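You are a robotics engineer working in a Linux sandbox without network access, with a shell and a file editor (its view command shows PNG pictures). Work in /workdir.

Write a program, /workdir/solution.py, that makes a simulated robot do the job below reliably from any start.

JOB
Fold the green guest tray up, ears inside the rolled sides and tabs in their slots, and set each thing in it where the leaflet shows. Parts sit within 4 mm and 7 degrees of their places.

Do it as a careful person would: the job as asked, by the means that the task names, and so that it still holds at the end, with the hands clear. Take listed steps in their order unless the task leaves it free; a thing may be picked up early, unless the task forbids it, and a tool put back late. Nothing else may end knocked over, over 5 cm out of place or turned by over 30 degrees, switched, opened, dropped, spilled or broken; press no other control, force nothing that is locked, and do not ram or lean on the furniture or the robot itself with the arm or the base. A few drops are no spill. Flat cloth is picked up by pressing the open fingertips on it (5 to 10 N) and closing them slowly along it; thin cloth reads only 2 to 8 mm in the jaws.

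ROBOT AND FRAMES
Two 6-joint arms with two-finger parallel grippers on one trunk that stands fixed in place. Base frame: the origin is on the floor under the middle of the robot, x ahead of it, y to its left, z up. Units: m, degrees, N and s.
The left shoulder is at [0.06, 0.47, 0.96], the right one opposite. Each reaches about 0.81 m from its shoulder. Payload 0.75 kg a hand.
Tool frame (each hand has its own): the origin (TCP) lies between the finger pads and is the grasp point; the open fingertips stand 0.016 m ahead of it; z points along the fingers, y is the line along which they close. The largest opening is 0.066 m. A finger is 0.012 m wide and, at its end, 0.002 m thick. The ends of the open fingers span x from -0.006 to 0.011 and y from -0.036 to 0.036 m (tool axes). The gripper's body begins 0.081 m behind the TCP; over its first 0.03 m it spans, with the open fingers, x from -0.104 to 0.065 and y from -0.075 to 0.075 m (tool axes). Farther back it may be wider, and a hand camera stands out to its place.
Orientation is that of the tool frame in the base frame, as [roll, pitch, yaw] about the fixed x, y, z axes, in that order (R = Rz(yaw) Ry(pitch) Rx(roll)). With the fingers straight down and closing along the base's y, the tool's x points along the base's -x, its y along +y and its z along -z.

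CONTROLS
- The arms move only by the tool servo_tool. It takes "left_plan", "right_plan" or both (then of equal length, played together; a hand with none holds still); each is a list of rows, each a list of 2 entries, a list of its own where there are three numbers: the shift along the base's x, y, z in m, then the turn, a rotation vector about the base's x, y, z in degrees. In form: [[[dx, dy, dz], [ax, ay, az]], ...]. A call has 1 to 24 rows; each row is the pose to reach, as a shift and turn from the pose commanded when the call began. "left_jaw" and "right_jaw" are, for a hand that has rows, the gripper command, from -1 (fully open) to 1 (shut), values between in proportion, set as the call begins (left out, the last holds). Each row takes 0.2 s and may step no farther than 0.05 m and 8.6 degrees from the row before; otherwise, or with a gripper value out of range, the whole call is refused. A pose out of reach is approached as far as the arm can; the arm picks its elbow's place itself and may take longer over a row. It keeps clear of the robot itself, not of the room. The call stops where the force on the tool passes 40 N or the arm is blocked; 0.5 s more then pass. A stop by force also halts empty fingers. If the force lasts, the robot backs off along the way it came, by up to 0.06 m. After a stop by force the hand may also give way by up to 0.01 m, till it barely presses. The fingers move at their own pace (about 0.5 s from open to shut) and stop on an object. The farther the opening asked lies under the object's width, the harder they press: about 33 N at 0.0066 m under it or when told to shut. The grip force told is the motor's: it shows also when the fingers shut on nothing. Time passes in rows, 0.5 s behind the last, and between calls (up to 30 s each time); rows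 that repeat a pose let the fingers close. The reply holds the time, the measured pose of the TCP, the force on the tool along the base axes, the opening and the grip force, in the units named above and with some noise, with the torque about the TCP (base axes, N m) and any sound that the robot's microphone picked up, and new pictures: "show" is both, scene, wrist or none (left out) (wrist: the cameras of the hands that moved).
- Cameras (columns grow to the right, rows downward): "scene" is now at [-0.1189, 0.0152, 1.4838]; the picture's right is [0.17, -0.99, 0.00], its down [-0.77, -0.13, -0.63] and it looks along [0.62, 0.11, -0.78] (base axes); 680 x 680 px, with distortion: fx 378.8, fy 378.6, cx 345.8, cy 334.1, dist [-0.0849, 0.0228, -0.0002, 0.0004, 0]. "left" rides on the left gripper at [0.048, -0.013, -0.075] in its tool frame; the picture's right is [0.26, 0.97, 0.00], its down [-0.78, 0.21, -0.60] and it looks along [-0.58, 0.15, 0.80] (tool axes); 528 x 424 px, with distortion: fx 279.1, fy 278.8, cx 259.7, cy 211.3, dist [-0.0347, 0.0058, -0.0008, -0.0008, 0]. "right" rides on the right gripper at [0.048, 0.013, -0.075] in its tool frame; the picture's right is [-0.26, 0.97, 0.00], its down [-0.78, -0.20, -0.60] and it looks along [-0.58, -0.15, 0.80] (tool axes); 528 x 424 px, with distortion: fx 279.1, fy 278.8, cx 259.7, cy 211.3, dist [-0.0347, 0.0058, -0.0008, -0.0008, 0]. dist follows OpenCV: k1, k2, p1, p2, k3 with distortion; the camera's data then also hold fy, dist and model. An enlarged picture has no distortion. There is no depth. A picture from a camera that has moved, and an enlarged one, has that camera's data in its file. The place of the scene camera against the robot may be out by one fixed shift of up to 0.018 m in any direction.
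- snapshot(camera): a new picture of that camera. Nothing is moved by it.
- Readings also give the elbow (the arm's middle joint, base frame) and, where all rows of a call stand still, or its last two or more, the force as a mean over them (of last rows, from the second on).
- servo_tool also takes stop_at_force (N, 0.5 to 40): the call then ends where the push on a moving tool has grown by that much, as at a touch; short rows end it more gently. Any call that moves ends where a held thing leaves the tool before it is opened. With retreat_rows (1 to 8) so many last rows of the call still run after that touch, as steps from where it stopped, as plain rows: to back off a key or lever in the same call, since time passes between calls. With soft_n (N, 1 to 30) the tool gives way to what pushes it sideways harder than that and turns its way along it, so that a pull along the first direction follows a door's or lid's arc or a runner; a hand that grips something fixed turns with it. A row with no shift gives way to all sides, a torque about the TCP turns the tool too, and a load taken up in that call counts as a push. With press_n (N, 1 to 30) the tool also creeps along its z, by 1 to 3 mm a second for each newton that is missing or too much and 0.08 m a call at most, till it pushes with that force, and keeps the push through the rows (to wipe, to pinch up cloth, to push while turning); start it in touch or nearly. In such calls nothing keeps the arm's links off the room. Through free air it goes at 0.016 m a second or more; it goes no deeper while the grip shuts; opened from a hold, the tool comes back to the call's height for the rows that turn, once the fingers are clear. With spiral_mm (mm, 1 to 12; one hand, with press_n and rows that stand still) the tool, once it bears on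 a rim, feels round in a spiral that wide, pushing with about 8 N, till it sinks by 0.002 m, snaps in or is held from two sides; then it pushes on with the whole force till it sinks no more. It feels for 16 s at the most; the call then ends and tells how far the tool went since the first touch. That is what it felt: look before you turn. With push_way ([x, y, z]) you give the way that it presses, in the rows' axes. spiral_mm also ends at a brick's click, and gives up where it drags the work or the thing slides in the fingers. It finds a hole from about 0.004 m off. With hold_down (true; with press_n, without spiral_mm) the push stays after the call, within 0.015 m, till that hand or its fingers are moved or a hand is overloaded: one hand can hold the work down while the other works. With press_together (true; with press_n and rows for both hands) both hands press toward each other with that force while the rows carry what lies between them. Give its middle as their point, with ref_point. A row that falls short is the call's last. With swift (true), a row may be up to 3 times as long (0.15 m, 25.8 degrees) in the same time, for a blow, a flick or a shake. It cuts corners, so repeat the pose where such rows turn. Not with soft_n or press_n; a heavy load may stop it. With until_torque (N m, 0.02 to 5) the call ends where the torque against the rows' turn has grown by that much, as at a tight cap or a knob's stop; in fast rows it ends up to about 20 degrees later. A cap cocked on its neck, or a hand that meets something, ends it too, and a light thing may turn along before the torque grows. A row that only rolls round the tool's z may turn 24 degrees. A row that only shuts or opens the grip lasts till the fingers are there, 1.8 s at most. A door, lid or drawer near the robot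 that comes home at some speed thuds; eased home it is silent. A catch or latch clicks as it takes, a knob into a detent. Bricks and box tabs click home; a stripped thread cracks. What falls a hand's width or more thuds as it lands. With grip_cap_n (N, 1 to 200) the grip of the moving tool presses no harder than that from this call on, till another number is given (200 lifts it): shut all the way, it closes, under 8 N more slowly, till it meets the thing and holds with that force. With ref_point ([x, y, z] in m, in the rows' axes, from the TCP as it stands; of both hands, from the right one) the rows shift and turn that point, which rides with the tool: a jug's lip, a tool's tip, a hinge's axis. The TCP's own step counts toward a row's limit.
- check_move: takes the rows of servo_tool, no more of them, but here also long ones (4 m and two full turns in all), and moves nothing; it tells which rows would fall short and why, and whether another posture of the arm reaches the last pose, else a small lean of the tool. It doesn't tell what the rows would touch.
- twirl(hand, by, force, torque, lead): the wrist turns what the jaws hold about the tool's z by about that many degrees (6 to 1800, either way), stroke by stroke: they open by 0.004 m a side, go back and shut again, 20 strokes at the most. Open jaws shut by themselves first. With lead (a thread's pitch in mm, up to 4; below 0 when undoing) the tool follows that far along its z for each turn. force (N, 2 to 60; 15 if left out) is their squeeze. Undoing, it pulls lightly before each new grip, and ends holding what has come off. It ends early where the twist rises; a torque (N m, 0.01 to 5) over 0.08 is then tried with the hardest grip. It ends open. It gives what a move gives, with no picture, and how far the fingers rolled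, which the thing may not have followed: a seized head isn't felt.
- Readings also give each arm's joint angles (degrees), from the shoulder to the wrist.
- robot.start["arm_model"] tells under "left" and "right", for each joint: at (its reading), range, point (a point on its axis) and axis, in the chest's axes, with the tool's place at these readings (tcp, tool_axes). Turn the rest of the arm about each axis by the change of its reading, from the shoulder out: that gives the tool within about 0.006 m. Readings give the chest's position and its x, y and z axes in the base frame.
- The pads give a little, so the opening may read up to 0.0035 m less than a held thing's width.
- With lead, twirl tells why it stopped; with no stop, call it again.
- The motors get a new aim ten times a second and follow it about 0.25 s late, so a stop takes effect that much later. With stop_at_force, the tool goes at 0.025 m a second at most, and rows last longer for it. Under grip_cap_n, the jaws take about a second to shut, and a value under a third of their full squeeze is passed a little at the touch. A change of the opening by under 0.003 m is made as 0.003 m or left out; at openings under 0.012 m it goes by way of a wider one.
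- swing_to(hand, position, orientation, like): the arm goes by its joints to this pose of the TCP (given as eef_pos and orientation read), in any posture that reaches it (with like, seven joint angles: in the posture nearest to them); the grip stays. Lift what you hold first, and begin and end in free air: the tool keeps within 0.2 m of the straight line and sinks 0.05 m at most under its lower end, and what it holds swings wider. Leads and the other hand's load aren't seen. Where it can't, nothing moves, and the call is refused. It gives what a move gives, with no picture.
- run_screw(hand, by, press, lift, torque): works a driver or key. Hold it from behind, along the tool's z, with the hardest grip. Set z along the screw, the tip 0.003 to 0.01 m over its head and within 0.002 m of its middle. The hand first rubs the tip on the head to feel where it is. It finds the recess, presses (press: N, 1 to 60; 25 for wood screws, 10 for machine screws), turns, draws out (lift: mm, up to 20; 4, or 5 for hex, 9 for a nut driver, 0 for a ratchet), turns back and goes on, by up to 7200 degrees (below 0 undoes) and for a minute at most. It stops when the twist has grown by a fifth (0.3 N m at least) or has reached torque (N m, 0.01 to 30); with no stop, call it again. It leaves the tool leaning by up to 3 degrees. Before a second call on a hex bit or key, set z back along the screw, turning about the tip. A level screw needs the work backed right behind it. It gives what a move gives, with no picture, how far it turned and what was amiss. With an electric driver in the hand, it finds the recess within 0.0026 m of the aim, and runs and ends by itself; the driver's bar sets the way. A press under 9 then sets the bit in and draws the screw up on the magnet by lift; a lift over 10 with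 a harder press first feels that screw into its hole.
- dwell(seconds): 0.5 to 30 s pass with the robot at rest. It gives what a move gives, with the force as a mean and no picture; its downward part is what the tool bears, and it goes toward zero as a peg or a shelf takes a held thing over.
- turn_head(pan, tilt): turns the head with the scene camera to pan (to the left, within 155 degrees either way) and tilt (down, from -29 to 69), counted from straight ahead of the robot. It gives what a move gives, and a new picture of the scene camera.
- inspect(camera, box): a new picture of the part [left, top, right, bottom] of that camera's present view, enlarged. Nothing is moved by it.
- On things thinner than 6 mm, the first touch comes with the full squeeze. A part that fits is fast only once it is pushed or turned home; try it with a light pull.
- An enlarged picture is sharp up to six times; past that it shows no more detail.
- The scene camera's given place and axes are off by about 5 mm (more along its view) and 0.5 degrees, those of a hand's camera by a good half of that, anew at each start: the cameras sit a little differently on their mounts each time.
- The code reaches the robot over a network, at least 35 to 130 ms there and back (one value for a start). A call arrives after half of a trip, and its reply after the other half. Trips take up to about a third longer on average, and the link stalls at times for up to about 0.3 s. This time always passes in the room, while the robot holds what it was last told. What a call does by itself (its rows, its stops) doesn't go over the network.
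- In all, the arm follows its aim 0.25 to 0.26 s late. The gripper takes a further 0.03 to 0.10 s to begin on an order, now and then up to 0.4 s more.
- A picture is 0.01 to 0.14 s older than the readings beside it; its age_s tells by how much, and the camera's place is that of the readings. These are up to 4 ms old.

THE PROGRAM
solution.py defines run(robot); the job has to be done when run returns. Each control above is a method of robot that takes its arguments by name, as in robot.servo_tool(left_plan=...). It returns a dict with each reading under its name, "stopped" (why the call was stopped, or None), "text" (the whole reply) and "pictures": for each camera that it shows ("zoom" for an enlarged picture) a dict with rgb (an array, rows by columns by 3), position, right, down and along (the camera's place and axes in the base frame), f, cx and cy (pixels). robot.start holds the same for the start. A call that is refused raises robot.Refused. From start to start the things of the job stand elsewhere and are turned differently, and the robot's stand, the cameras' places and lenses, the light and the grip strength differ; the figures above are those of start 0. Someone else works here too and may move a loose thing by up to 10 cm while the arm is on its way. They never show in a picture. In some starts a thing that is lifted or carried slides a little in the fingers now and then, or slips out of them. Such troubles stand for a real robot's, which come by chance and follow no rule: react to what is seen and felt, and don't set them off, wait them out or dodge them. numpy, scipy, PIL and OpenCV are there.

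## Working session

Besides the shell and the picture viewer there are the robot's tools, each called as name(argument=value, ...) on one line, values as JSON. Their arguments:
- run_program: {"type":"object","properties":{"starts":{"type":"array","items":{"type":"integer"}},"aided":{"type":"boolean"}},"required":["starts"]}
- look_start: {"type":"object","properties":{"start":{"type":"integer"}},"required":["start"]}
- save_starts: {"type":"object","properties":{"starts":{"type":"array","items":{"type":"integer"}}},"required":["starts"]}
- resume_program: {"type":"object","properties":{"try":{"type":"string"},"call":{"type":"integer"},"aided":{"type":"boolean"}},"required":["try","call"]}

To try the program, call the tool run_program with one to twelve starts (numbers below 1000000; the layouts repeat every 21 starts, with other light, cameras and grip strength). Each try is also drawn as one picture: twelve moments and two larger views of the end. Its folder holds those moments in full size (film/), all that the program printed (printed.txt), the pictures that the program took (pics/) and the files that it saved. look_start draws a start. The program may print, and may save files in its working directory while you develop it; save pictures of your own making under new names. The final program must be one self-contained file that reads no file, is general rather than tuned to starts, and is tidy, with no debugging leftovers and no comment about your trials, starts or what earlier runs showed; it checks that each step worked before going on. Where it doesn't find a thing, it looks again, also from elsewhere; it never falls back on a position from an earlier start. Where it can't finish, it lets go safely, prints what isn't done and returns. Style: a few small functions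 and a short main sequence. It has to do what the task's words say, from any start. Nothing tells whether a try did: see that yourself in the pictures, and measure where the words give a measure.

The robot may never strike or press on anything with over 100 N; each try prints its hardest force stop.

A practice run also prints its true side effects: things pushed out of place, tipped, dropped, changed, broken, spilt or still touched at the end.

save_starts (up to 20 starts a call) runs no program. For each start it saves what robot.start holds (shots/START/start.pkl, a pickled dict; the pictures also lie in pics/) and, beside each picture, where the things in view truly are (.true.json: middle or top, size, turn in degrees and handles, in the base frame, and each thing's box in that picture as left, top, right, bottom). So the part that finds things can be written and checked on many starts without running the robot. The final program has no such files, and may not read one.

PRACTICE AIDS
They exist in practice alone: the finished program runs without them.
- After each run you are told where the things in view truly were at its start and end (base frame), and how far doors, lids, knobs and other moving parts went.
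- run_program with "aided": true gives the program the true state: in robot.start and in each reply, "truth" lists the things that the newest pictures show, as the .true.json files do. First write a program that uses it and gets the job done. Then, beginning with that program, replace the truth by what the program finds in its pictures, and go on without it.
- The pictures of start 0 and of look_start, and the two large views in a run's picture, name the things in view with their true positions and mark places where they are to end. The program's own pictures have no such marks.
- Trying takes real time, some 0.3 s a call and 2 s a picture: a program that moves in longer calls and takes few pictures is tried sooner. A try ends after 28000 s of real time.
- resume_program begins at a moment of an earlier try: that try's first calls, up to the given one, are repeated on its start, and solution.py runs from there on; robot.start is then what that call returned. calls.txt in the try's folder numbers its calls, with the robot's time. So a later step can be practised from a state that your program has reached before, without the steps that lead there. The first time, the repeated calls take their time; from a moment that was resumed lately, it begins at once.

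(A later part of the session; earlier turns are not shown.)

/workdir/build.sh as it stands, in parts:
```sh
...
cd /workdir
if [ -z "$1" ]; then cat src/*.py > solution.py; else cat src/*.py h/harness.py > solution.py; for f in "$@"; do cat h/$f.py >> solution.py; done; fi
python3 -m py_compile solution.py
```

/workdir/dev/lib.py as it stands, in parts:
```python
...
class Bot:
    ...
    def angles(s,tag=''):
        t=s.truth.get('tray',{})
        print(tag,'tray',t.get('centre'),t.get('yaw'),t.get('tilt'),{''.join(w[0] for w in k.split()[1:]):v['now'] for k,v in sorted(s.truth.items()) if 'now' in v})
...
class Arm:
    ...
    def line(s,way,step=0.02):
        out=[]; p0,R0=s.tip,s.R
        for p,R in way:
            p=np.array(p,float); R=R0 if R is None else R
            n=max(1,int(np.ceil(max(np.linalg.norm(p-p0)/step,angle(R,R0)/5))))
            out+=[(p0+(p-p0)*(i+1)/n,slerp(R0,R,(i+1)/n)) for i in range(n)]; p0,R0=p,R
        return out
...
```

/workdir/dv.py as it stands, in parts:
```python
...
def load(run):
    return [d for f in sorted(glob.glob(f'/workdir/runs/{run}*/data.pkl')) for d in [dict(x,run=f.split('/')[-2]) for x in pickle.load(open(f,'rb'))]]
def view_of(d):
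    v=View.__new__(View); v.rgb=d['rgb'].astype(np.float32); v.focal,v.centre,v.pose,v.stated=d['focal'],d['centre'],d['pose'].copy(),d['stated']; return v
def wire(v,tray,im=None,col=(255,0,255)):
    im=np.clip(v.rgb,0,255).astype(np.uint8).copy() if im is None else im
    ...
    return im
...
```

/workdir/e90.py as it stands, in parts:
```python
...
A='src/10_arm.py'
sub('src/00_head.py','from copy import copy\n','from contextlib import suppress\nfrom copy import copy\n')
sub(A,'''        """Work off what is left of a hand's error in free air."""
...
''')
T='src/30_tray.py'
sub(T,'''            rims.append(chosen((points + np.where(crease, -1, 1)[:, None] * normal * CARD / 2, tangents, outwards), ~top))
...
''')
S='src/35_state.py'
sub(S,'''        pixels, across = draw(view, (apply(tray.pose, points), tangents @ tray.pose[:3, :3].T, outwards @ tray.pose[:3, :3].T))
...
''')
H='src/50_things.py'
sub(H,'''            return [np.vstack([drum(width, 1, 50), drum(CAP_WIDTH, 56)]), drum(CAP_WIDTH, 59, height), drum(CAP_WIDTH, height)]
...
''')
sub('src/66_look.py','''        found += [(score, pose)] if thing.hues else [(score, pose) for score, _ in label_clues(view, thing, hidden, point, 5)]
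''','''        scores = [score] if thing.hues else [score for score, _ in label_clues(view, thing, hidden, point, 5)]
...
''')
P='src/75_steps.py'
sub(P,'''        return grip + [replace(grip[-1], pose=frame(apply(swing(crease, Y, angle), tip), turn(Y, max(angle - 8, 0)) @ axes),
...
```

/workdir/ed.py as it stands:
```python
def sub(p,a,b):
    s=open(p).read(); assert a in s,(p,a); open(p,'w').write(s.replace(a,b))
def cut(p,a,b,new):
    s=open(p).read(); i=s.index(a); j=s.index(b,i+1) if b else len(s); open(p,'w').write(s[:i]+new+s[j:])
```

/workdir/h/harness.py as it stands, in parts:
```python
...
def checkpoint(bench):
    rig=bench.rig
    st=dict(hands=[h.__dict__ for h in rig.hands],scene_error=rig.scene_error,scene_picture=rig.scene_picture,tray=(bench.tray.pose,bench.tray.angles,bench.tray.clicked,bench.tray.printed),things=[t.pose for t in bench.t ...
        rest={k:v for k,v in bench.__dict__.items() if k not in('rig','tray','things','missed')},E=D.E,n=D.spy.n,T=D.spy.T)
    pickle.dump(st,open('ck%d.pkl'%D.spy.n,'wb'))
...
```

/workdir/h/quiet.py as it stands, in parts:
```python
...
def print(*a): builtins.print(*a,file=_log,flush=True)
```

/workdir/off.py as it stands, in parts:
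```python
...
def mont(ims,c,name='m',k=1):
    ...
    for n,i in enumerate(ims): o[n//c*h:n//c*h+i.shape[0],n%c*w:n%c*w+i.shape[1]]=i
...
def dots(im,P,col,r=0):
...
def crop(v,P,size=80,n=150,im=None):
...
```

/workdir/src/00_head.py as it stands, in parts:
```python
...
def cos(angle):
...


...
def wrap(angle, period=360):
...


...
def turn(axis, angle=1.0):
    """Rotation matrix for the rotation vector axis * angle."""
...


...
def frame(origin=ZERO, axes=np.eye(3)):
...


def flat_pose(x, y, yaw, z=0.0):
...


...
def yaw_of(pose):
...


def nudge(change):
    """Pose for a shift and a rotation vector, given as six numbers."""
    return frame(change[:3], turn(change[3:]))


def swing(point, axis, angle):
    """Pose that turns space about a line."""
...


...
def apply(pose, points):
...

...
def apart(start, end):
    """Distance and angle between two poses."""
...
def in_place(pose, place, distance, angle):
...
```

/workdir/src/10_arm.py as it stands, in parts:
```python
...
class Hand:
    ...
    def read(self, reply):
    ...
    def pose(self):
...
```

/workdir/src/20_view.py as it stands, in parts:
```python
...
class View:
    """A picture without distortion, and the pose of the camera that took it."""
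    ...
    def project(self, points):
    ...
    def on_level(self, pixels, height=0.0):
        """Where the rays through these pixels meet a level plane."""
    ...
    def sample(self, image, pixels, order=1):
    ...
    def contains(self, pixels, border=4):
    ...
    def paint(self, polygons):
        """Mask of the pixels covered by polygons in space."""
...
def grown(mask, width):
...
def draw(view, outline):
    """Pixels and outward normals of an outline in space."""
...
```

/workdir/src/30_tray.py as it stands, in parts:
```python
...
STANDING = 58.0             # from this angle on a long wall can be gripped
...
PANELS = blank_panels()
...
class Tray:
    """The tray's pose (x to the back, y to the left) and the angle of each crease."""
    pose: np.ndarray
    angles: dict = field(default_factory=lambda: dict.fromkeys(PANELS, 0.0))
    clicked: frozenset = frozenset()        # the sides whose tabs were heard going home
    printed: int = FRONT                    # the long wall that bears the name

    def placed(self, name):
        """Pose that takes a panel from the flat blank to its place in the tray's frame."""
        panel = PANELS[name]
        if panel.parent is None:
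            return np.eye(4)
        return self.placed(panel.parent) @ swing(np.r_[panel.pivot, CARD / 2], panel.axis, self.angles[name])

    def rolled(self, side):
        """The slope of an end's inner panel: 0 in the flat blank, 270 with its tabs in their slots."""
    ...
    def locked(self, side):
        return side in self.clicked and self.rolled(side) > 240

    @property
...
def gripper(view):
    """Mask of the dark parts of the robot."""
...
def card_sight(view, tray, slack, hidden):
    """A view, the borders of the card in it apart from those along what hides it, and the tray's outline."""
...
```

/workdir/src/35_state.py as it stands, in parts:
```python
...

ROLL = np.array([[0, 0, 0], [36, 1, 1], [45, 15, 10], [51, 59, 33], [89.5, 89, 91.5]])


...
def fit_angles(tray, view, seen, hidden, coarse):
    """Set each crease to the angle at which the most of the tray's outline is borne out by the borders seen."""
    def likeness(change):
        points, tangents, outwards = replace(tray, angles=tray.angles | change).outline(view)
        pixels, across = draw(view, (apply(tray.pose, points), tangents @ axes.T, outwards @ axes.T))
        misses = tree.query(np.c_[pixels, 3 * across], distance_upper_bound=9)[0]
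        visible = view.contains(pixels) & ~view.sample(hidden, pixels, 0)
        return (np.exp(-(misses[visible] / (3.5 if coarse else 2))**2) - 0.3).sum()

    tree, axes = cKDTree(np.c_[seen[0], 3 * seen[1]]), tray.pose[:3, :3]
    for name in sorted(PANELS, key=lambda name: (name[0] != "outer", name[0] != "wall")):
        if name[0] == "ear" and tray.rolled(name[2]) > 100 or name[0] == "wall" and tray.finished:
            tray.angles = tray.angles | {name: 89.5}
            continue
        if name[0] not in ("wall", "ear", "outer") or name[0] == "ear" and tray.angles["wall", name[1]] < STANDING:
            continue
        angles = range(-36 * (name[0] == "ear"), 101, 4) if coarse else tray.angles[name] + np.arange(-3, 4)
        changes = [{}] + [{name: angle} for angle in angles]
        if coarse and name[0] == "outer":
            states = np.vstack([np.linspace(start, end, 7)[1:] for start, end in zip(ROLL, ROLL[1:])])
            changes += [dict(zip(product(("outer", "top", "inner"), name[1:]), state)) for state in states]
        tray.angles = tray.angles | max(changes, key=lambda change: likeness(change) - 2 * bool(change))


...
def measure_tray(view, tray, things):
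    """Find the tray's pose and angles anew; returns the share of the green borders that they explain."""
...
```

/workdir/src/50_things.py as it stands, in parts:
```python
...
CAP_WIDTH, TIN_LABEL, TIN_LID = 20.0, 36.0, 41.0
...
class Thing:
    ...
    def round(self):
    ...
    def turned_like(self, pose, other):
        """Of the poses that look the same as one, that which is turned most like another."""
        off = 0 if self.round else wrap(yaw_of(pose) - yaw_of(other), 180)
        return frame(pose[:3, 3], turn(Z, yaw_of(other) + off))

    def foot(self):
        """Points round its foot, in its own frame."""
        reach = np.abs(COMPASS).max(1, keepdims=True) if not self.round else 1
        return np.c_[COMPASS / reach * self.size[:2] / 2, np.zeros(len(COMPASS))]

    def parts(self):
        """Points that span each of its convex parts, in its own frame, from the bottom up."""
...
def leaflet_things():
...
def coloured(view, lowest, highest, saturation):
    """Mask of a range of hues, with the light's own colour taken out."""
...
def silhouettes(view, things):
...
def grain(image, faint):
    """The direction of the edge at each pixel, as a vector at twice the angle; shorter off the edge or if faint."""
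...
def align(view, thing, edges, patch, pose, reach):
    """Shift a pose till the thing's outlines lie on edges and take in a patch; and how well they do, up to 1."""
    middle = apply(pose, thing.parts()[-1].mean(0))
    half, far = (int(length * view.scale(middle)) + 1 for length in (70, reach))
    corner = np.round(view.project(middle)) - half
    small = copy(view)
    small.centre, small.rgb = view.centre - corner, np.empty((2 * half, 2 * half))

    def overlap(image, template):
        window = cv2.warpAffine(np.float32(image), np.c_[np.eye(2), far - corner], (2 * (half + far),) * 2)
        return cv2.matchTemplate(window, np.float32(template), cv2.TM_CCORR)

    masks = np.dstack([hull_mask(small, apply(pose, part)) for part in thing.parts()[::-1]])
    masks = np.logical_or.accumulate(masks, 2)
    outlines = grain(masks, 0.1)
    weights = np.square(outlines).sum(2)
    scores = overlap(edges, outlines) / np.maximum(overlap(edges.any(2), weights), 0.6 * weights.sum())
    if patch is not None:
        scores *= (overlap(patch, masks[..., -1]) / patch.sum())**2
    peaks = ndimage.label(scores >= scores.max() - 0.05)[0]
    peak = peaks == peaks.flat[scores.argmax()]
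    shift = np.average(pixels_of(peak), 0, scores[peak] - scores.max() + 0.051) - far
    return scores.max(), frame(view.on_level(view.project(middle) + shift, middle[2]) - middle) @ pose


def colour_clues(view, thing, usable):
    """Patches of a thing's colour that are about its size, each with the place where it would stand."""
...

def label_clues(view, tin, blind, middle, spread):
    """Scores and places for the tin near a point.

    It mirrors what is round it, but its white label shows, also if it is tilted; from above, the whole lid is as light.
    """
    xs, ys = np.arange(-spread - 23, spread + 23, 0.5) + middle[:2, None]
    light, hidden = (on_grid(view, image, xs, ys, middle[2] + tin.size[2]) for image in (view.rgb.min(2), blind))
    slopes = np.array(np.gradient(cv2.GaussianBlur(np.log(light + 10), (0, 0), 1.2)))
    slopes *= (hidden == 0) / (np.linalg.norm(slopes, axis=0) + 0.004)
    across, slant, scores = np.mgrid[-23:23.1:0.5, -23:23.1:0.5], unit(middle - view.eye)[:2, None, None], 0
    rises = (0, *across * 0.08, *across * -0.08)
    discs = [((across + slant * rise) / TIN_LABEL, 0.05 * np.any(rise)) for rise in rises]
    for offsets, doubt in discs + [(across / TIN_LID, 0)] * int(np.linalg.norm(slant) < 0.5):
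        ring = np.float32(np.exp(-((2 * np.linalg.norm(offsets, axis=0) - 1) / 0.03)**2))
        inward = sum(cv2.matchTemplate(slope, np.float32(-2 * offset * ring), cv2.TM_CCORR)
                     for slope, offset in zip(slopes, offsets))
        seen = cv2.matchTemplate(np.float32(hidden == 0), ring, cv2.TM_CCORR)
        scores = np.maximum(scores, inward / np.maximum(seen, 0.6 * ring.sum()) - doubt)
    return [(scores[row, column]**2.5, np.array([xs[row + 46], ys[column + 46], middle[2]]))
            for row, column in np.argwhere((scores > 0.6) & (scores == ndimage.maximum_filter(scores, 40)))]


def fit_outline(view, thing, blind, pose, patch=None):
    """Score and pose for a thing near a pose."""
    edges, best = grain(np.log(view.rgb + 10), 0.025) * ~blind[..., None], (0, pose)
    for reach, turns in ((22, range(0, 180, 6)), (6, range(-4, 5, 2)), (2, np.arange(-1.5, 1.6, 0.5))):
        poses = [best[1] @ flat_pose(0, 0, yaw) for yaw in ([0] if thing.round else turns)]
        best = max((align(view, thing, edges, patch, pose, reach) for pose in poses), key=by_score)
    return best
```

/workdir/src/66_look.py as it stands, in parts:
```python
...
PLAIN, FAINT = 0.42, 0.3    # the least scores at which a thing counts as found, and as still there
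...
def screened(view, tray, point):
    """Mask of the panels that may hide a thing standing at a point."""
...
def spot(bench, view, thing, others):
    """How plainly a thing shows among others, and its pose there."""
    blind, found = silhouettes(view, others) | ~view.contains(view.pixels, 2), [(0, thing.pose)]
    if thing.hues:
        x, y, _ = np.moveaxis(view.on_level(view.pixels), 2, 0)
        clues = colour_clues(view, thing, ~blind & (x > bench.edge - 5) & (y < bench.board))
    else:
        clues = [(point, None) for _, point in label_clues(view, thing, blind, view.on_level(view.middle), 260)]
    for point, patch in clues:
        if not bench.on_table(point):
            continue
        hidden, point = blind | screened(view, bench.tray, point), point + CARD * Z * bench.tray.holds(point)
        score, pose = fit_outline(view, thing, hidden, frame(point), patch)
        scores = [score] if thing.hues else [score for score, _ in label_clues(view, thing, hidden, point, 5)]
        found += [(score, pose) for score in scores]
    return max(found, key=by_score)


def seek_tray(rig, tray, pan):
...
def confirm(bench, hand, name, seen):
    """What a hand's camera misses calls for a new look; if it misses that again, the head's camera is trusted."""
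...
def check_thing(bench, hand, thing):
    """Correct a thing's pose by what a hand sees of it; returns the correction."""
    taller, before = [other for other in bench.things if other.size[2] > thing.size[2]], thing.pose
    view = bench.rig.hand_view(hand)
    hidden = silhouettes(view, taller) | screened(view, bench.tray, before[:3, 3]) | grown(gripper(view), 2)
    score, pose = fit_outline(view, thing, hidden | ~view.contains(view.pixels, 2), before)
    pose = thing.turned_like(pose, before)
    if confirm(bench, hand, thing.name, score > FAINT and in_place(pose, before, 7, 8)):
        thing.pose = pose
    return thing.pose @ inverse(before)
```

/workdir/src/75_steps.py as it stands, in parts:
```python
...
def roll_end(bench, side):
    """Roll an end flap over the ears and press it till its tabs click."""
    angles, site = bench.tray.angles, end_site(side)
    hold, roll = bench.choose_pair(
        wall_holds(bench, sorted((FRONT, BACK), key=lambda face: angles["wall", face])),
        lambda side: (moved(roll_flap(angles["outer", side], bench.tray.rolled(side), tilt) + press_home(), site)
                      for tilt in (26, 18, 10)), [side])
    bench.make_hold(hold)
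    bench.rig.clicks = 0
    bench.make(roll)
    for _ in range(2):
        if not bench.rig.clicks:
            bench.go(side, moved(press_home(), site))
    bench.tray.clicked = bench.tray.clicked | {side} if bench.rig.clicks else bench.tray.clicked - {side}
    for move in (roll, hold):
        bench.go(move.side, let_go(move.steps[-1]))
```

```bash
cd /workdir && cat > t71.py <<'E'
exec(open('dv.py').read())
import json
from PIL import Image
def pic(p):
    d=json.load(open(p+'.json')); d['rgb']=np.array(Image.open(p+'.png').convert('RGB')); return View(d)
def angs(t): return ' '.join('%.0f'%v for k,v in t.angles.items() if k!='base')
if __name__=='__main__':
    R='runs/074_start72/pics/'
    t=Tray(flat_pose(386,53,0))
    for k in PANELS:
        if k[0] in('wall','ear'): t.angles[k]=88
        if k[0]=='outer': t.angles[k]=36
    ims=[]
    names=sorted([f[:-4] for f in glob.glob(R+'*_scene.png')],key=lambda f:int(f.split('/')[-1].split('_')[0]))
    for f in names:
        n=int(f.split('/')[-1].split('_')[0])
        if not 400<n<800: continue
        v=pic(R+'%03d_zoom'%(n+1)); p=v.pose.copy(); s=measure_tray(v,t,[]); v.pose=p
        print(n,'%.2f'%s,t.pose[:2,3],angs(t),t.rolled(1),t.rolled(-1)); ims.append(wire(v,t)[170:520,80:650])
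    mont(ims[:4],2)
E
python3 t71.py
```

```text
404 0.77 [392.62  41.35] 87 91 88 86 88 89 38 3 2 38 3 2 43.333333333333336 43.333333333333336
443 0.78 [395.41  44.03] 88 92 90 86 90 89 92 89 92 36 3 2 272.5 41.833333333333336
478 0.82 [398.45  43.43] 89 93 90 84 90 89 92 89 92 92 3 2 272.5 97.83333333333333
520 0.81 [402.27  44.74] 90 93 90 84 90 89 92 89 92 92 3 2 272.5 97.83333333333333
532 0.81 [388.32  39.56] 90 93 90 84 90 86 92 89 92 92 3 2 272.5 97.83333333333333
576 0.80 [388.71  38.14] 90 93 90 84 90 86 92 89 92 92 3 2 272.5 97.83333333333333
618 0.81 [390.27  38.39] 90 93 90 84 90 86 92 89 92 92 3 2 272.5 97.83333333333333
660 0.81 [388.74  39.85] 90 93 90 86 90 86 92 89 92 92 3 2 272.5 97.83333333333333
698 0.82 [387.88  42.18] 90 93 90 86 90 86 92 89 92 92 3 2 272.5 97.83333333333333
741 0.81 [388.69  46.64] 90 93 90 86 90 86 92 89 92 92 3 2 272.5 97.83333333333333
784 0.81 [391.31  47.55] 90 93 90 86 90 86 92 89 92 92 3 2 272.5 97.83333333333333
```

```bash
cd /workdir && cat > t72.py <<'E'
exec(open('t71.py').read().split("if __name__")[0])
R='runs/074_start72/pics/'
t=Tray(flat_pose(398.45,43.43,0))
for k,a in zip(list(PANELS)[1:],[89,93,90,84,90,89,92,89,92,92,3,2]): t.angles[k]=a
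v=pic(R+'479_zoom'); p=v.pose.copy(); measure_tray(v,t,[]); v.pose=p
ims=[]
for ch in ((92,3,2),(89.5,89,91.5),(92,89,91.5)):
    u=replace(t,angles=t.angles|dict(zip(product(("outer","top","inner"),[-1]),ch)))
    _,seen,out=card_sight(v,u,40,v.paint([]))
    px,ac=draw(v,(apply(u.pose,out[0]),out[1]@u.pose[:3,:3].T,out[2]@u.pose[:3,:3].T))
    m=cKDTree(np.c_[seen[0],3*seen[1]]).query(np.c_[px,3*ac],distance_upper_bound=9)[0]
    print(ch,len(m),(np.exp(-(m/3.5)**2)-.3).sum())
    im=cv2.resize(np.clip(v.rgb,0,255).astype(np.uint8),None,fx=2,fy=2); dots(im,seen[0]*2+.5,(255,255,0)); dots(im,px[m<3]*2+.5,(255,0,255),1);dots(im,px[m>=3]*2+.5,(255,0,0),1)
    ims.append(im[400:950,800:1150])
mont(ims,3)
E
python3 t72.py
```

```text
(92, 3, 2) 775 368.4218688313275
(89.5, 89, 91.5) 642 322.27502676211304
(92, 89, 91.5) 695 343.7395763492883
```

View /workdir/pics/m.png

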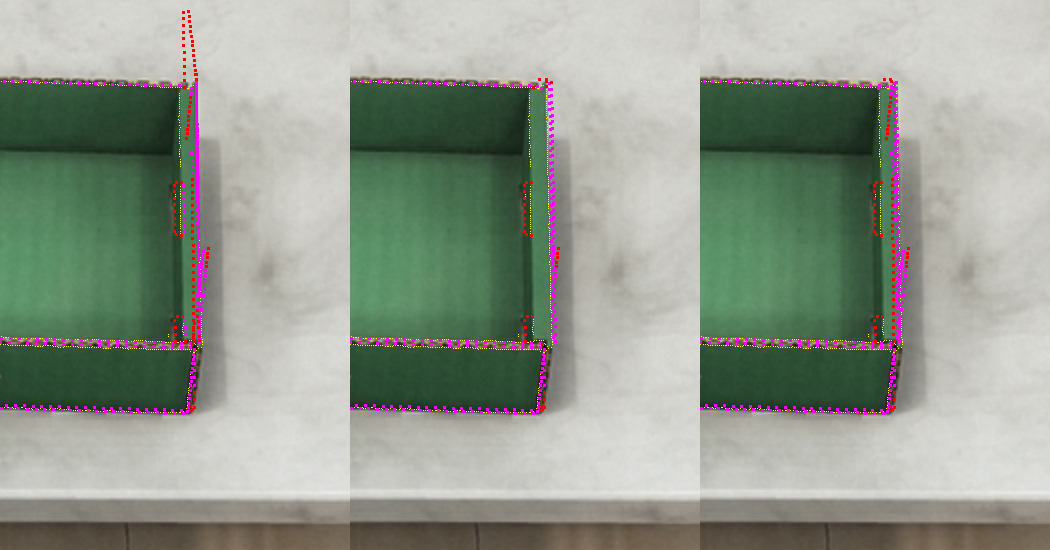

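```bash
cd /workdir && cat > t73.py <<'E'
exec(open('dv.py').read())
def angs(a): return ' '.join('%.0f'%v for k,v in a.items() if k!='base')
from multiprocessing import Pool
def one(run):
    D=[d for d in load(run) if d['kind']=='scene']; out=[]
    for a,b in zip(D,D[1:]):
        t=Tray(a['belief'][0].copy(),dict(a['belief'][1]),b['clicked'])
        if t.finished: break
        if b['tag'].startswith(('slide','shift')): t.pose=b['belief'][0].copy()
        th=leaflet_things()
        for x in th: x.pose=a['believed'][x.name]
        v=view_of(b); s=measure_tray(v,t,th); T=b['tray'][1]
        e=[max(abs(t.angles[k]-T[k]) for k in PANELS if k[0]==n) for n in('wall','ear','outer')]+[max(abs(t.rolled(q)-Tray(0,T).rolled(q)) for q in(1,-1))]
        out.append(e+[apart(t.pose,b['tray'][0])[0]])
        if max(e)>12: print(b['run'],b['n'],b['tag'],'%.2f'%s,angs(t.angles),' TRUE',angs(T),flush=True)
    return out
runs=[f.split('/')[-2] for r in sys.argv[1:] for f in sorted(glob.glob('runs/%s*/data.pkl'%r))]
with Pool(2) as p: E=np.array(sum(p.map(one,runs),[]))
print(len(E),'mean',E.mean(0),'95',np.percentile(E,95,axis=0),'max',E.max(0))
E
ls -d runs/0[67]*/data.pkl | tr '\n' ' '; export OMP_NUM_THREADS=1 OPENBLAS_NUM_THREADS=1; time python3 t73.py 071
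```

```text
runs/060_start2/data.pkl runs/061_start2/data.pkl runs/063_start2/data.pkl runs/064_start2/data.pkl runs/065_start11/data.pkl runs/065_start13/data.pkl runs/065_start3/data.pkl runs/065_start5/data.pkl runs/065_start6/data.pkl runs/065_start8/data.pkl runs/066_start11/data.pkl runs/067_start1/data.pkl runs/067_start11/data.pkl runs/067_start13/data.pkl runs/067_start15/data.pkl runs/067_start18/data.pkl runs/067_start4/data.pkl runs/067_start7/data.pkl runs/067_start9/data.pkl runs/068_start1/data.pkl runs/068_start11/data.pkl runs/068_start13/data.pkl runs/068_start4/data.pkl runs/068_start7/data.pkl runs/068_start9/data.pkl runs/069_start21/data.pkl runs/069_start22/data.pkl runs/069_start31/data.pkl runs/069_start33/data.pkl runs/069_start35/data.pkl runs/069_start37/data.pkl runs/069_start39/data.pkl runs/069_start40/data.pkl runs/071_start31/data.pkl runs/071_start40/data.pkl runs/071_start44/data.pkl runs/071_start45/data.pkl runs/071_start47/data.pkl runs/071_start48/data.pkl runs/071_start50/data.pkl runs/071_start55/data.pkl runs/071_start57/data.pkl runs/071_start59/data.pkl 128 mean [0.85 0.81 0.51 0.54 0.77] 95 [1.8  1.6  1.3  1.29 1.43] max [2.6  2.5  1.9  1.8  1.99]
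real	5m0.973s
user	9m11.664s
sys	0m3.090s
```

```bash
cd /workdir && cat > e91.py <<'E'
from ed import *
S='src/35_state.py'
sub(S,'''        misses = tree.query(np.c_[pixels, 3 * across], distance_upper_bound=9)[0]
        visible = view.contains(pixels) & ~view.sample(hidden, pixels, 0)
        return (np.exp(-(misses[visible] / (3.5 if coarse else 2))**2) - 0.3).sum()
''','''        drawn = np.c_[pixels, 3 * across][view.contains(pixels) & ~view.sample(hidden, pixels, 0)]
        misses = tree.query(drawn, distance_upper_bound=9)[0]
        crowding = np.exp(-(cKDTree(drawn).query(drawn, 12)[0] / 3.5)**2).sum(1)    # edges in line count as one
        return ((np.exp(-(misses / (3.5 if coarse else 2))**2) - 0.3) / crowding).sum()
''')
sub(S,'likeness(change) - 2 * bool(change)','likeness(change) - bool(change)')
T='src/30_tray.py'
sub(T,'''    clicked: frozenset = frozenset()        # the sides whose tabs were heard going home
''','''    clicked: frozenset = frozenset()        # the sides whose tabs were heard going home
    pressed: tuple = ()                     # a side for each time that its end was pressed down
''')
sub(T,'''        return side in self.clicked and self.rolled(side) > 240
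''','''        """Whether an end stays rolled, with its tabs heard to click or pressed again and again."""
        return self.rolled(side) > 240 and (side in self.clicked or self.pressed.count(side) > 3)
''')
sub('src/75_steps.py','''    bench.tray.clicked = bench.tray.clicked | {side} if bench.rig.clicks else bench.tray.clicked - {side}
''','''    bench.tray.pressed += (side,)
    if bench.rig.clicks:
        bench.tray.clicked |= {side}
''')
sub('h/harness.py','bench.tray.clicked,bench.tray.printed)','bench.tray.clicked,bench.tray.pressed,bench.tray.printed)')
E
python3 e91.py; export OMP_NUM_THREADS=1 OPENBLAS_NUM_THREADS=1; python3 t71.py | head -5;  python3 t72.py >/dev/null;  time python3 t73.py 071
```

```text
404 0.78 [392.62  41.22] 87 91 88 87 87 89 38 3 2 38 3 2 43.333333333333336 43.333333333333336
443 0.79 [395.41  44.07] 88 92 90 87 90 88 92 89 92 36 3 2 272.5 41.833333333333336
478 0.82 [398.45  43.43] 89 93 90 84 90 88 92 89 92 92 3 2 272.5 97.83333333333333
520 0.81 [402.27  44.74] 90 93 90 84 90 88 92 89 92 92 3 2 272.5 97.83333333333333
532 0.80 [388.32  40.03] 90 93 90 90 90 90 92 89 92 90 89 92 272.5 271.0
128 mean [0.84 0.86 0.51 0.54 0.76] 95 [1.8  1.6  1.3  1.29 1.43] max [2.6  2.9  1.9  1.8  1.99]
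real	5m9.101s
user	9m0.219s
sys	0m2.950s
```

```bash
cd /workdir && cat > e92.py <<'E'
from ed import *
S='src/35_state.py'
sub(S,'''        if name[0] not in ("wall", "ear", "outer") or name[0] == "ear" and tray.angles["wall", name[1]] < STANDING:
            continue
        angles = range(-36 * (name[0] == "ear"), 101, 4) if coarse else tray.angles[name] + np.arange(-3, 4)
''','''        if name[0] not in AT_REST or name[0] == "ear" and tray.angles["wall", name[1]] < STANDING:
            continue
        angles = AT_REST[name[0]] if coarse else tray.angles[name] + np.arange(-3, 4)
''')
sub(S,'''ROLL = np.array([[0, 0, 0], [36, 1, 1], [45, 15, 10], [51, 59, 33], [89.5, 89, 91.5]])
''','''# The angles at which a panel may come to rest, and the stages of an end's three panels as they are rolled.
AT_REST = {"wall": range(0, 101, 4), "ear": range(-36, 101, 4), "outer": range(0, 69, 4)}
ROLL = np.array([[0, 0, 0], [36, 1, 1], [45, 15, 10], [51, 59, 33], [89.5, 89, 91.5]])
''')
E
python3 e92.py; export OMP_NUM_THREADS=1 OPENBLAS_NUM_THREADS=1; python3 t71.py | head -5; cat runs/074_start69/calls.txt | sed -n 60,106p | tr '\n' ';'; ls runs/074_start69/pics | grep png | tail -22 | tr '\n' ' '
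```

```text
404 0.78 [392.62  41.22] 87 91 88 87 87 89 38 3 2 38 3 2 43.333333333333336 43.333333333333336
443 0.78 [395.42  43.82] 88 92 90 87 90 89 92 89 92 36 3 2 272.0 41.833333333333336
478 0.79 [398.45  44.23] 89 93 90 90 90 90 92 89 92 90 89 92 273.0 270.0
520 0.79 [402.28  45.55] 90 93 90 90 90 90 92 89 92 90 89 92 273.0 270.0
532 0.80 [388.32  40.47] 90 93 90 90 90 90 92 89 92 90 89 92 273.0 270.0
60 111.3 s servo_tool;61 135.3 s inspect;62 135.8 s inspect;63 135.9 s inspect;64 142.3 s turn_head;65 142.4 s inspect;66 144.9 s inspect;67 145.1 s inspect;68 156.5 s servo_tool;69 160.7 s servo_tool;70 163.4 s servo_tool;71 164.5 s servo_tool;72 165.5 s servo_tool;73 165.7 s snapshot;74 168.2 s servo_tool;75 169.2 s servo_tool;76 172.2 s servo_tool;77 173.3 s servo_tool;78 174.3 s servo_tool;79 175.4 s servo_tool;80 178.3 s servo_tool;81 183.8 s servo_tool;82 188.0 s servo_tool;83 189.2 s turn_head;84 189.3 s inspect;85 191.7 s inspect;86 191.9 s inspect;87 197.1 s inspect;88 197.2 s inspect;89 200.9 s servo_tool;90 201.0 s snapshot;91 203.5 s servo_tool;92 203.7 s snapshot;93 206.2 s servo_tool;94 206.3 s snapshot;95 208.9 s servo_tool;96 209.0 s snapshot;97 213.9 s servo_tool;98 217.2 s servo_tool;99 217.3 s snapshot;100 219.9 s servo_tool;101 220.1 s snapshot;102 222.7 s servo_tool;103 222.8 s snapshot;104 225.4 s servo_tool;105 225.5 s snapshot;106 230.4 s servo_tool;076_zoom.png 078_zoom.png 079_zoom.png 080_scene.png 081_zoom.png 082_zoom.png 083_zoom.png 091_right.png 103_scene.png 104_zoom.png 105_zoom.png 106_zoom.png 107_zoom.png 108_zoom.png 111_left.png 113_left.png 115_left.png 117_left.png 121_right.png 123_right.png 125_right.png 128_right.png 
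```

View /workdir/runs/074_start69/film.png

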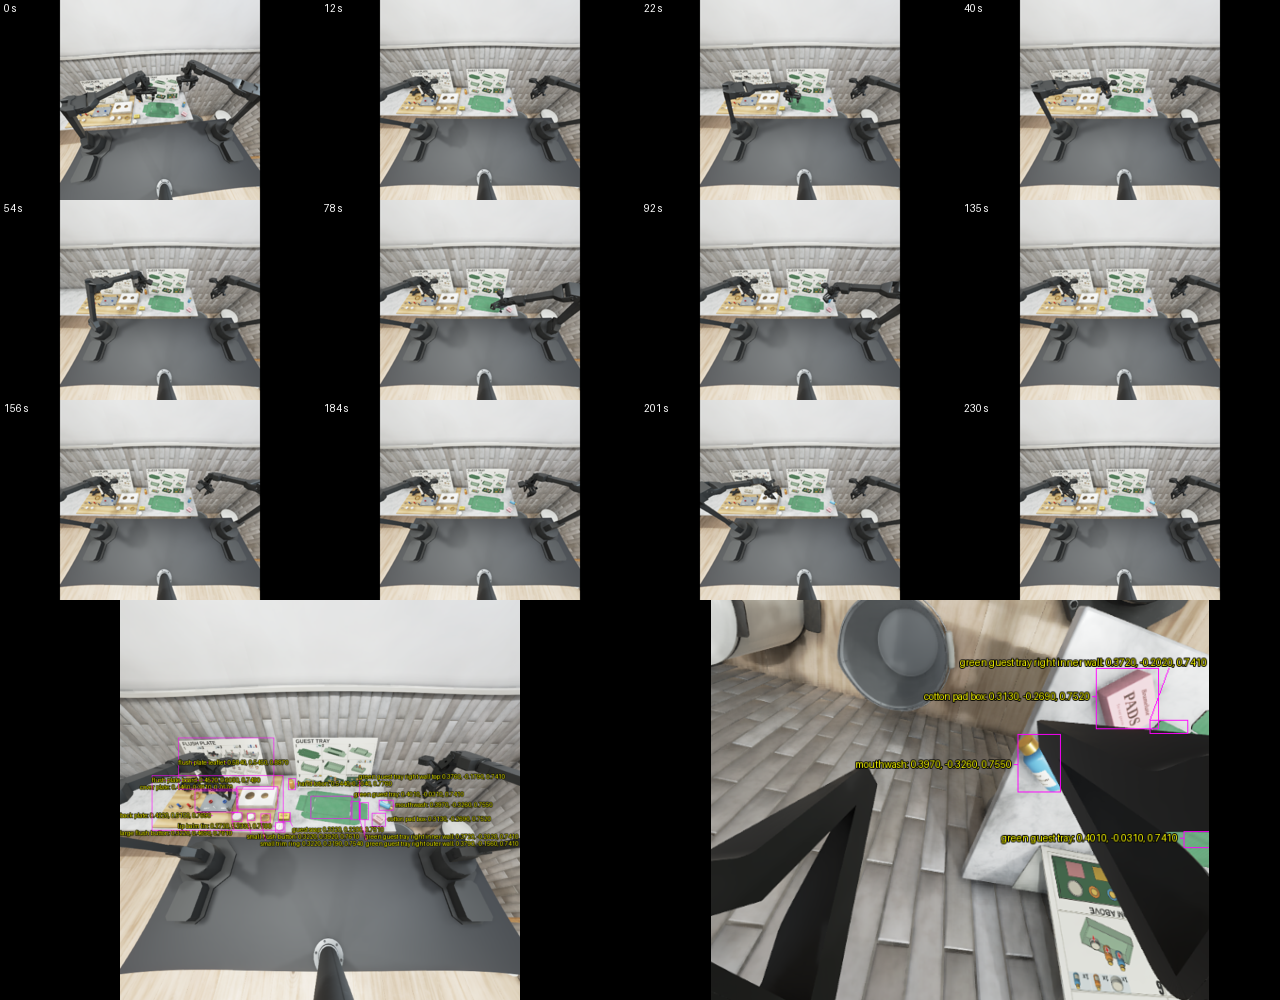

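```bash
cd /workdir && python3 - <<'E'
import glob
from PIL import Image, ImageDraw
fs=sorted(glob.glob('runs/074_start76/pics/*.png'),key=lambda f:int(f.split('/')[-1].split('_')[0]))
print(' '.join(f.split('/')[-1][:-4] for f in fs if 'zoom' not in f)[-900:])
E
grep -n "snapshot\|turn_head" runs/074_start76/calls.txt | awk '{print $1, substr($4,1,1)}' | cut -d: -f2 | tr '\n' ',' | tail -c 700
```

```text
eft 616_left 619_right 621_right 623_right 629_right 636_right 646_scene 653_left 655_left 657_left 659_left 662_right 664_right 666_right 674_right 678_scene 685_left 687_left 689_left 691_left 694_right 696_right 698_right 705_right 711_scene 718_left 720_left 722_left 724_left 727_right 729_right 731_right 740_right 745_scene 752_left 754_left 756_left 758_left 761_right 763_right 765_right 773_right 786_scene 793_left 795_left 797_left 803_right 807_scene 814_left 816_left 818_left 820_left 823_right 825_right 827_right 833_right 849_scene 856_left 858_left 860_left 862_left 865_right 867_right 869_right 878_left 885_left 892_scene 899_left 901_left 903_left 905_left 908_right 910_right 912_right 916_left 923_left 933_scene 940_left 942_left 944_left 946_left 949_right 951_right 953_right 960_left 981_scene 988_left 990_left 992_left 1000_left 1014_scene 1021_left 1023_left 1025_left
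6 t,473 s,475 s,477 s,479 s,482 s,484 s,486 s,491 s,513 t,520 s,522 s,524 s,526 s,529 s,531 s,533 s,538 s,546 s,557 t,564 s,566 s,568 s,570 s,573 s,575 s,577 s,583 s,590 s,599 t,606 s,608 s,610 s,612 s,615 s,617 s,619 s,626 s,630 t,637 s,639 s,641 s,643 s,646 s,648 s,650 s,656 s,662 t,669 s,671 s,673 s,675 s,678 s,680 s,682 s,691 s,695 t,702 s,704 s,706 s,708 s,711 s,713 s,715 s,723 s,735 t,742 s,744 s,746 s,752 s,756 t,763 s,765 s,767 s,769 s,772 s,774 s,776 s,782 s,797 t,804 s,806 s,808 s,810 s,813 s,815 s,817 s,826 s,833 s,840 t,847 s,849 s,851 s,853 s,856 s,858 s,860 s,864 s,871 s,881 t,888 s,890 s,892 s,894 s,897 s,899 s,901 s,908 s,929 t,936 s,938 s,940 s,948 s,962 t,969 s,971 s,973 s,
```

```bash
cd /workdir && cat > t74.py <<'E'
exec(open('t71.py').read().split("if __name__")[0])
R='runs/074_start76/pics/'
ims=[]
for n in ('648','649'):
    v=pic(R+n+'_zoom'); th=leaflet_things()[3]; m=coloured(v,*th.hues); im=v.rgb.copy(); im[grown(m,1)&~m]=(0,0,255); ims.append(im[100:600])
for n in ('666_right','674_right'):
    v=pic(R+n); m=coloured(v,*th.hues); im=v.rgb.copy(); im[grown(m,1)&~m]=(0,0,255); ims.append(im)
mont(ims,2,k=0.8)
E
python3 t74.py
```

```text
(no output)
```

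View /workdir/pics/m.png

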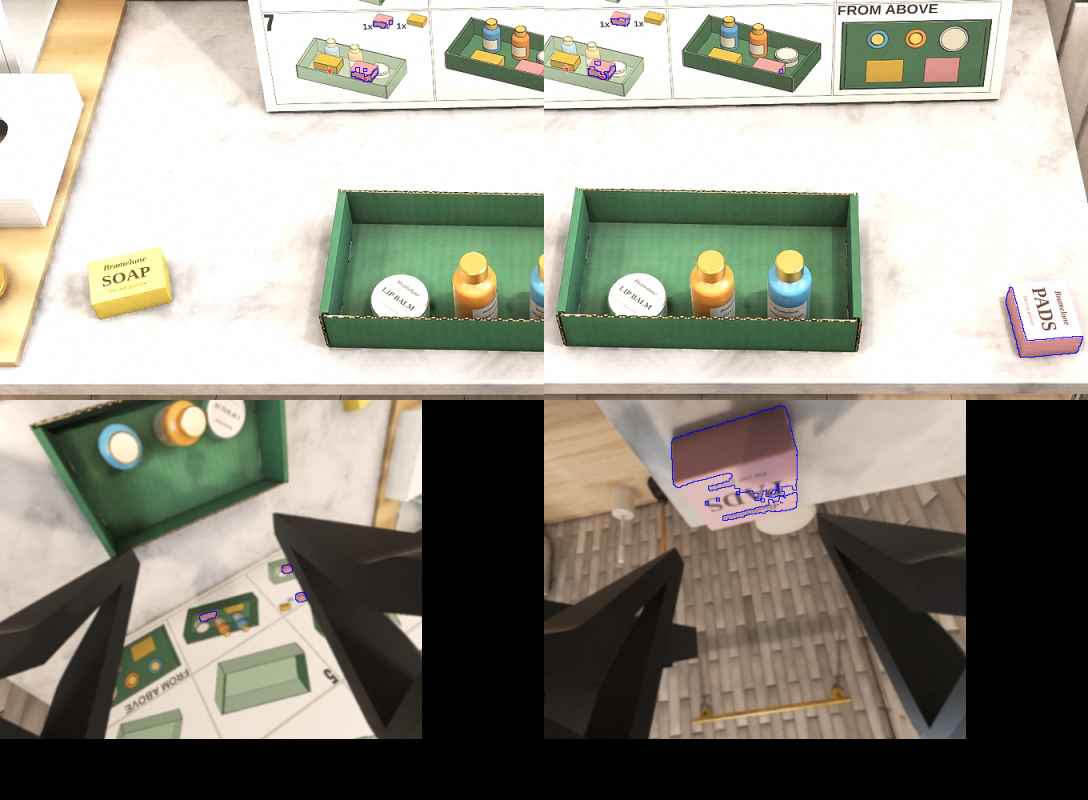

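```bash
cd /workdir && cat > t75.py <<'E'
exec(open('t71.py').read().split("if __name__")[0])
R='runs/074_start76/pics/'
ims=[]
th=leaflet_things()[3]
def show(v,pose,im,col):
    c=apply(pose,th.parts()[0]); u=np.round(v.project(c)*16).astype(np.int32)
    for a,b in ((0,1),(2,3),(4,5),(6,7),(1,3),(3,7),(7,5),(5,1),(0,2),(2,6),(6,4),(4,0)): cv2.line(im,tuple(map(int,u[a])),tuple(map(int,u[b])),col,1,cv2.LINE_AA,4)
fs=sorted(glob.glob(R+'*.png'),key=lambda f:int(f.split('/')[-1].split('_')[0]))
for f in fs:
    n=int(f.split('/')[-1].split('_')[0])
    if not (646<n<680 or 60<n<85) or 'scene' in f: continue
    v=pic(f[:-4]); blind=~v.contains(v.pixels,2)
    for p,patch in colour_clues(v,th,~blind):
        if abs(p[0]-346)>70 or abs(p[1]+195)>70: continue
        s,pose=fit_outline(v,th,blind,frame(p),patch); s2,pose2=fit_outline(v,th,blind,frame(p))
        print(f[-14:],p,'%.2f'%s,pose[:2,3],yaw_of(pose),'| %.2f'%s2,pose2[:2,3],yaw_of(pose2))
        im=np.clip(v.rgb,0,255).astype(np.uint8).copy(); show(v,pose,im,(0,0,255)); ims.append(crop(v,pose[:3,3]+12*Z,110,260,im))
mont(ims[:8],4)
E
python3 t75.py
```

```text
/067_right.png [ 342.34 -184.56    0.  ] 0.39 [ 338.1  -168.51] -1.0 | 0.41 [ 338.21 -168.08] -1.0
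/067_right.png [ 318.52 -151.41    0.  ] 0.36 [ 327.18 -156.07] -0.5 | 0.41 [ 338.41 -168.27] -2.0
s/074_zoom.png [ 320.51 -191.99    0.  ] 0.58 [ 337.5  -197.63] 5.000000000000001 | 0.57 [ 337.47 -197.78] 4.5
s/077_zoom.png [ 320.45 -192.      0.  ] 0.51 [ 337.13 -198.71] 6.000000000000001 | 0.51 [ 337.13 -198.71] 6.000000000000001
s/079_zoom.png [ 325.02 -181.74    0.  ] 0.62 [ 335.72 -198.71] 5.500000000000001 | 0.62 [ 335.72 -198.71] 5.500000000000001
s/081_zoom.png [ 320.36 -192.13    0.  ] 0.51 [ 337.03 -198.44] 6.000000000000001 | 0.54 [ 333.4  -202.93] 95.0
s/649_zoom.png [ 320.2  -192.33    0.  ] 0.53 [ 333.69 -202.97] 96.00000000000001 | 0.55 [ 333.66 -202.95] 96.00000000000001
s/651_zoom.png [ 320.43 -192.1     0.  ] 0.51 [ 337.11 -198.61] 4.5 | 0.49 [ 337.16 -198.61] 5.000000000000001
/662_right.png [ 346.11 -191.06    0.  ] 0.64 [ 341.28 -183.66] 1.5 | 0.79 [ 341.08 -183.67] 1.0
/674_right.png [ 335.05 -191.37    0.  ] 0.46 [ 331.62 -206.47] -0.4999999999999997 | 0.49 [ 331.49 -206.5 ] -1.0
```

View /workdir/pics/m.png

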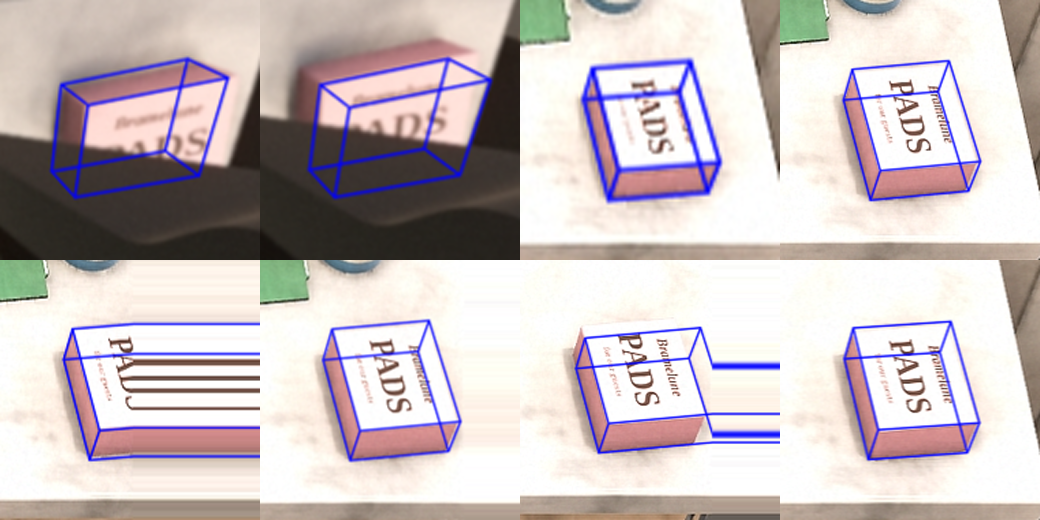

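```bash
cd /workdir && cat t67.py; cat > e93.py <<'E'
from ed import *
sub('src/00_head.py','''def nudge(change):''','''def lying(pose):
    return pose[2, 2] < 0.5


def nudge(change):''')
H='src/50_things.py'
sub(H,'''        """Of the poses that look the same as one, that which is turned most like another."""
        off =''','''        """Of the poses that look the same as one, that which is turned most like another."""
        if lying(pose):
            return pose
        off =''')
sub(H,'''    def foot(self):''','''    def laid(self, pose):
        """Its pose when it lies with its middle over that of a pose and its top toward that pose's x."""
        return pose @ frame([-self.size[2] / 2, 0, self.size[0] / 2], turn(Y, 90))

    def middle(self, pose):
        return apply(pose, self.size[2] / 2 * Z)

    def foot(self):''')
sub(H,'''    middle = apply(pose, thing.parts()[-1].mean(0))
''','''    middle = thing.middle(pose) if lying(pose) else apply(pose, thing.parts()[-1].mean(0))
''')
cut(H,'def fit_outline(',None,'''def fit_outline(view, thing, blind, pose, patch=None):
    """Score and pose for a thing near a pose. In doubt, a box is taken to be turned as it last was."""
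    def likelihood(fitted):
        score, pose = fitted
        known = thing.pose is not None and not thing.round
        return score + (0.04 * cos(2 * (yaw_of(pose) - yaw_of(thing.pose))) if known else 0)

    edges, best = grain(np.log(view.rgb + 10), 0.025) * ~blind[..., None], (0, pose)
    period = 360 if lying(pose) else 0 if thing.round else 180
    for reach, turns in ((22, np.arange(30) * period / 30), (6, range(-4, 5, 2)), (2, np.arange(-1.5, 1.6, 0.5))):
        poses = [swing(thing.middle(best[1]), Z, yaw) @ best[1] for yaw in (turns if period else [0])]
        best = max((align(view, thing, edges, patch, pose, reach) for pose in poses), key=likelihood)
    return best


''')
L='src/66_look.py'
sub(L,'''        found += [(score, pose) for score in scores]
''','''        found += [(score, pose) for score in scores]
        if thing.bottle:
            found.append(fit_outline(view, thing, hidden, thing.laid(frame(point)), patch))
''')
sub(L,'''    pose = thing.turned_like(pose, before)
    if confirm(bench, hand, thing.name, score > FAINT and in_place(pose, before, 7, 8)):
        thing.pose = pose
''','''    thing.pose = thing.turned_like(pose, before) if score > FAINT else before
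    if not confirm(bench, hand, thing.name, score > FAINT and in_place(thing.pose, before, 7, 8)):
        thing.pose = before
''')
E
python3 e93.py; cat > t76.py <<'E'
exec(open('dv.py').read())
from multiprocessing import Pool
def one(run):
    out=[]
    for d in load(run):
        if d['kind']!='thing': continue
        hn,name,p=d['extra']; ths=leaflet_things()
        for t in ths: t.pose=d['believed'][t.name]
        th=[t for t in ths if t.name==name][0]
        if th.round: continue
        v=view_of(d); tray=Tray(*d['belief']); th.pose=p@flat_pose(3,3,90)
        hidden=silhouettes(v,[o for o in ths if o.size[2]>th.size[2]])|screened(v,tray,p[:3,3])|grown(gripper(v),2)
        s,pose=fit_outline(v,th,hidden|~v.contains(v.pixels,2),th.pose)
        out.append((s,wrap(yaw_of(pose)-yaw_of(d['things'][name]),180)))
    return out
runs=[f.split('/')[-2] for r in sys.argv[1:] for f in sorted(glob.glob('runs/%s*/data.pkl'%r))]
with Pool(2) as p: E=np.array(sum(p.map(one,runs),[]))
print(len(E),(abs(E[:,1])>8).sum(),np.sort(E[:,0]))
E
export OMP_NUM_THREADS=1 OPENBLAS_NUM_THREADS=1; python3 t76.py 071 069
```

```text
# offline test of find_things and check_thing on recorded views
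exec(open('dv.py').read())
class R:
    def __init__(s,v): s.v=v
    def hand_view(s,h): return s.v
def bench_of(d):
    things=leaflet_things()
    for t in things: t.pose=d['believed'][t.name]
    return Bench(None,Tray(*d['belief']),things,*d['room'])
mode=sys.argv[1]; out={}
for run in sys.argv[2:]:
  D=load(run)
  for k,d in enumerate(D):
    if mode=='hand' and d['kind']=='thing':
        hand,name,p=d['extra']; b=bench_of(d); b.rig=R(view_of(d)); th=[t for t in b.things if t.name==name][0]; th.pose=p
        try: check_thing(b,hand,th); out.setdefault(name,[]).append((th.pose-d['things'][name])[:2,3])
        except Setback: print(d['run'],d['n'],name,'failed',(d['things'][name]-p)[:2,3],flush=True)
    if mode=='head' and d['kind']=='scene' and (k%5==0):
        b=bench_of(d); views=[view_of(e) for e in D[k+1:k+3] if e['kind']=='tile']; found=[]
        for th in sorted(b.things,key=lambda t:-t.size[2]):
            s,p=max((spot(b,v,th,found) for v in views),key=by_score); th.pose=p; found.append(th); e=(p-d['things'][th.name])[:2,3]
            out.setdefault(th.name,[]).append([s,*e])
            if s<0.47 or np.linalg.norm(e)>3: print(d['run'],d['n'],th.name,'%.2f'%s,e,flush=True)
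for n,e in out.items(): print(n,len(e),np.mean(e,0),np.std(e,0))
46 6 [0.26 0.4  0.43 0.52 0.53 0.54 0.55 0.59 0.59 0.6  0.61 0.62 0.62 0.62 0.63 0.64 0.64 0.64 0.65 0.65 0.65 0.65 0.66 0.66 0.66 0.66 0.67 0.67 0.67 0.68 0.68 0.69 0.7
 0.7  0.71 0.71 0.72 0.74 0.75 0.76 0.77 0.78 0.86 0.88 0.89 0.91]
```

```bash
cd /workdir && cat > t77.py <<'E'
exec(open('t71.py').read().split("if __name__")[0])
R='runs/074_start76/pics/'
tin=leaflet_things()[0]
src=open('src/50_things.py').read()
old=label_clues
i=src.index('def label_clues'); j=src.index('def fit_outline')
exec(src[i:j].replace('[(across / TIN_LID, 0)] * int(np.linalg.norm(slant) < 0.5)','[(across / TIN_LID, 0)]'))
tray=Tray(flat_pose(374,42,-1),{k:89.5 for k in PANELS})
for n in ('077','078','648','649','650','680','681','1016'):
    v=pic(R+n+'_zoom'); blind=~v.contains(v.pixels,2)
    for f in (old,label_clues):
        o=[]
        for s,p in f(v,tin,blind,v.on_level(v.middle),260):
            h=blind|screened(v,tray,p) if int(n)>400 else blind
            if p[1]<390 and p[0]<600: o.append('%.2f>%s %s'%(s,['%.2f'%q for q,_ in f(v,tin,h,p,5)],p[:2].round()))
        print(n,o)
E
python3 t77.py
```

```text
077 []
077 []Traceback (most recent call last):
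  File "/workdir/t77.py", line 10, in <module>
    v=pic(R+n+'_zoom'); blind=~v.contains(v.pixels,2)
  File "<string>", line 5, in pic
FileNotFoundError: [Errno 2] No such file or directory: 'runs/074_start76/pics/078_zoom.json'
```

```bash
cd /workdir && sed -i "s/('077','078','648','649','650','680','681','1016')/('074','076','079','082','083','648','649','650','680','681','1016')/; s/    v=pic(R+n+'_zoom');/    if not glob.glob(R+n+'_zoom.png'): continue\n    v=pic(R+n+'_zoom');/" t77.py && python3 t77.py; python3 - <<'E'
import glob
fs=sorted(glob.glob('/workdir/runs/074_start76/pics/*.png'),key=lambda f:int(f.split('/')[-1].split('_')[0]))
print(' '.join(f.split('/')[-1][:-4] for f in fs[18:50]))
E
```

```text
074 []
074 []
076 ["0.63>['0.63'] [444. 295.]"]
076 ["0.63>['0.63'] [444. 295.]"]
079 []
079 []
648 []
648 ["0.68>['0.91'] [349.  95.]"]
649 []
649 ["0.75>['0.92'] [349.  95.]"]
650 []
650 ["0.73>['0.92'] [349.  95.]"]
680 []
680 ["0.66>['0.92'] [349.  95.]"]
681 []
681 ["0.75>['0.92'] [349.  95.]"]
1016 []
1016 ["0.67>['0.92'] [349.  95.]"]
055_right 058_right 060_right 067_right 070_right 074_zoom 076_zoom 077_zoom 078_scene 079_zoom 080_zoom 081_zoom 086_right 108_scene 109_zoom 110_zoom 111_zoom 115_left 122_scene 123_zoom 124_zoom 125_zoom 128_left 136_scene 137_zoom 138_zoom 139_zoom 141_right 148_left 163_scene 164_zoom 165_zoom
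```

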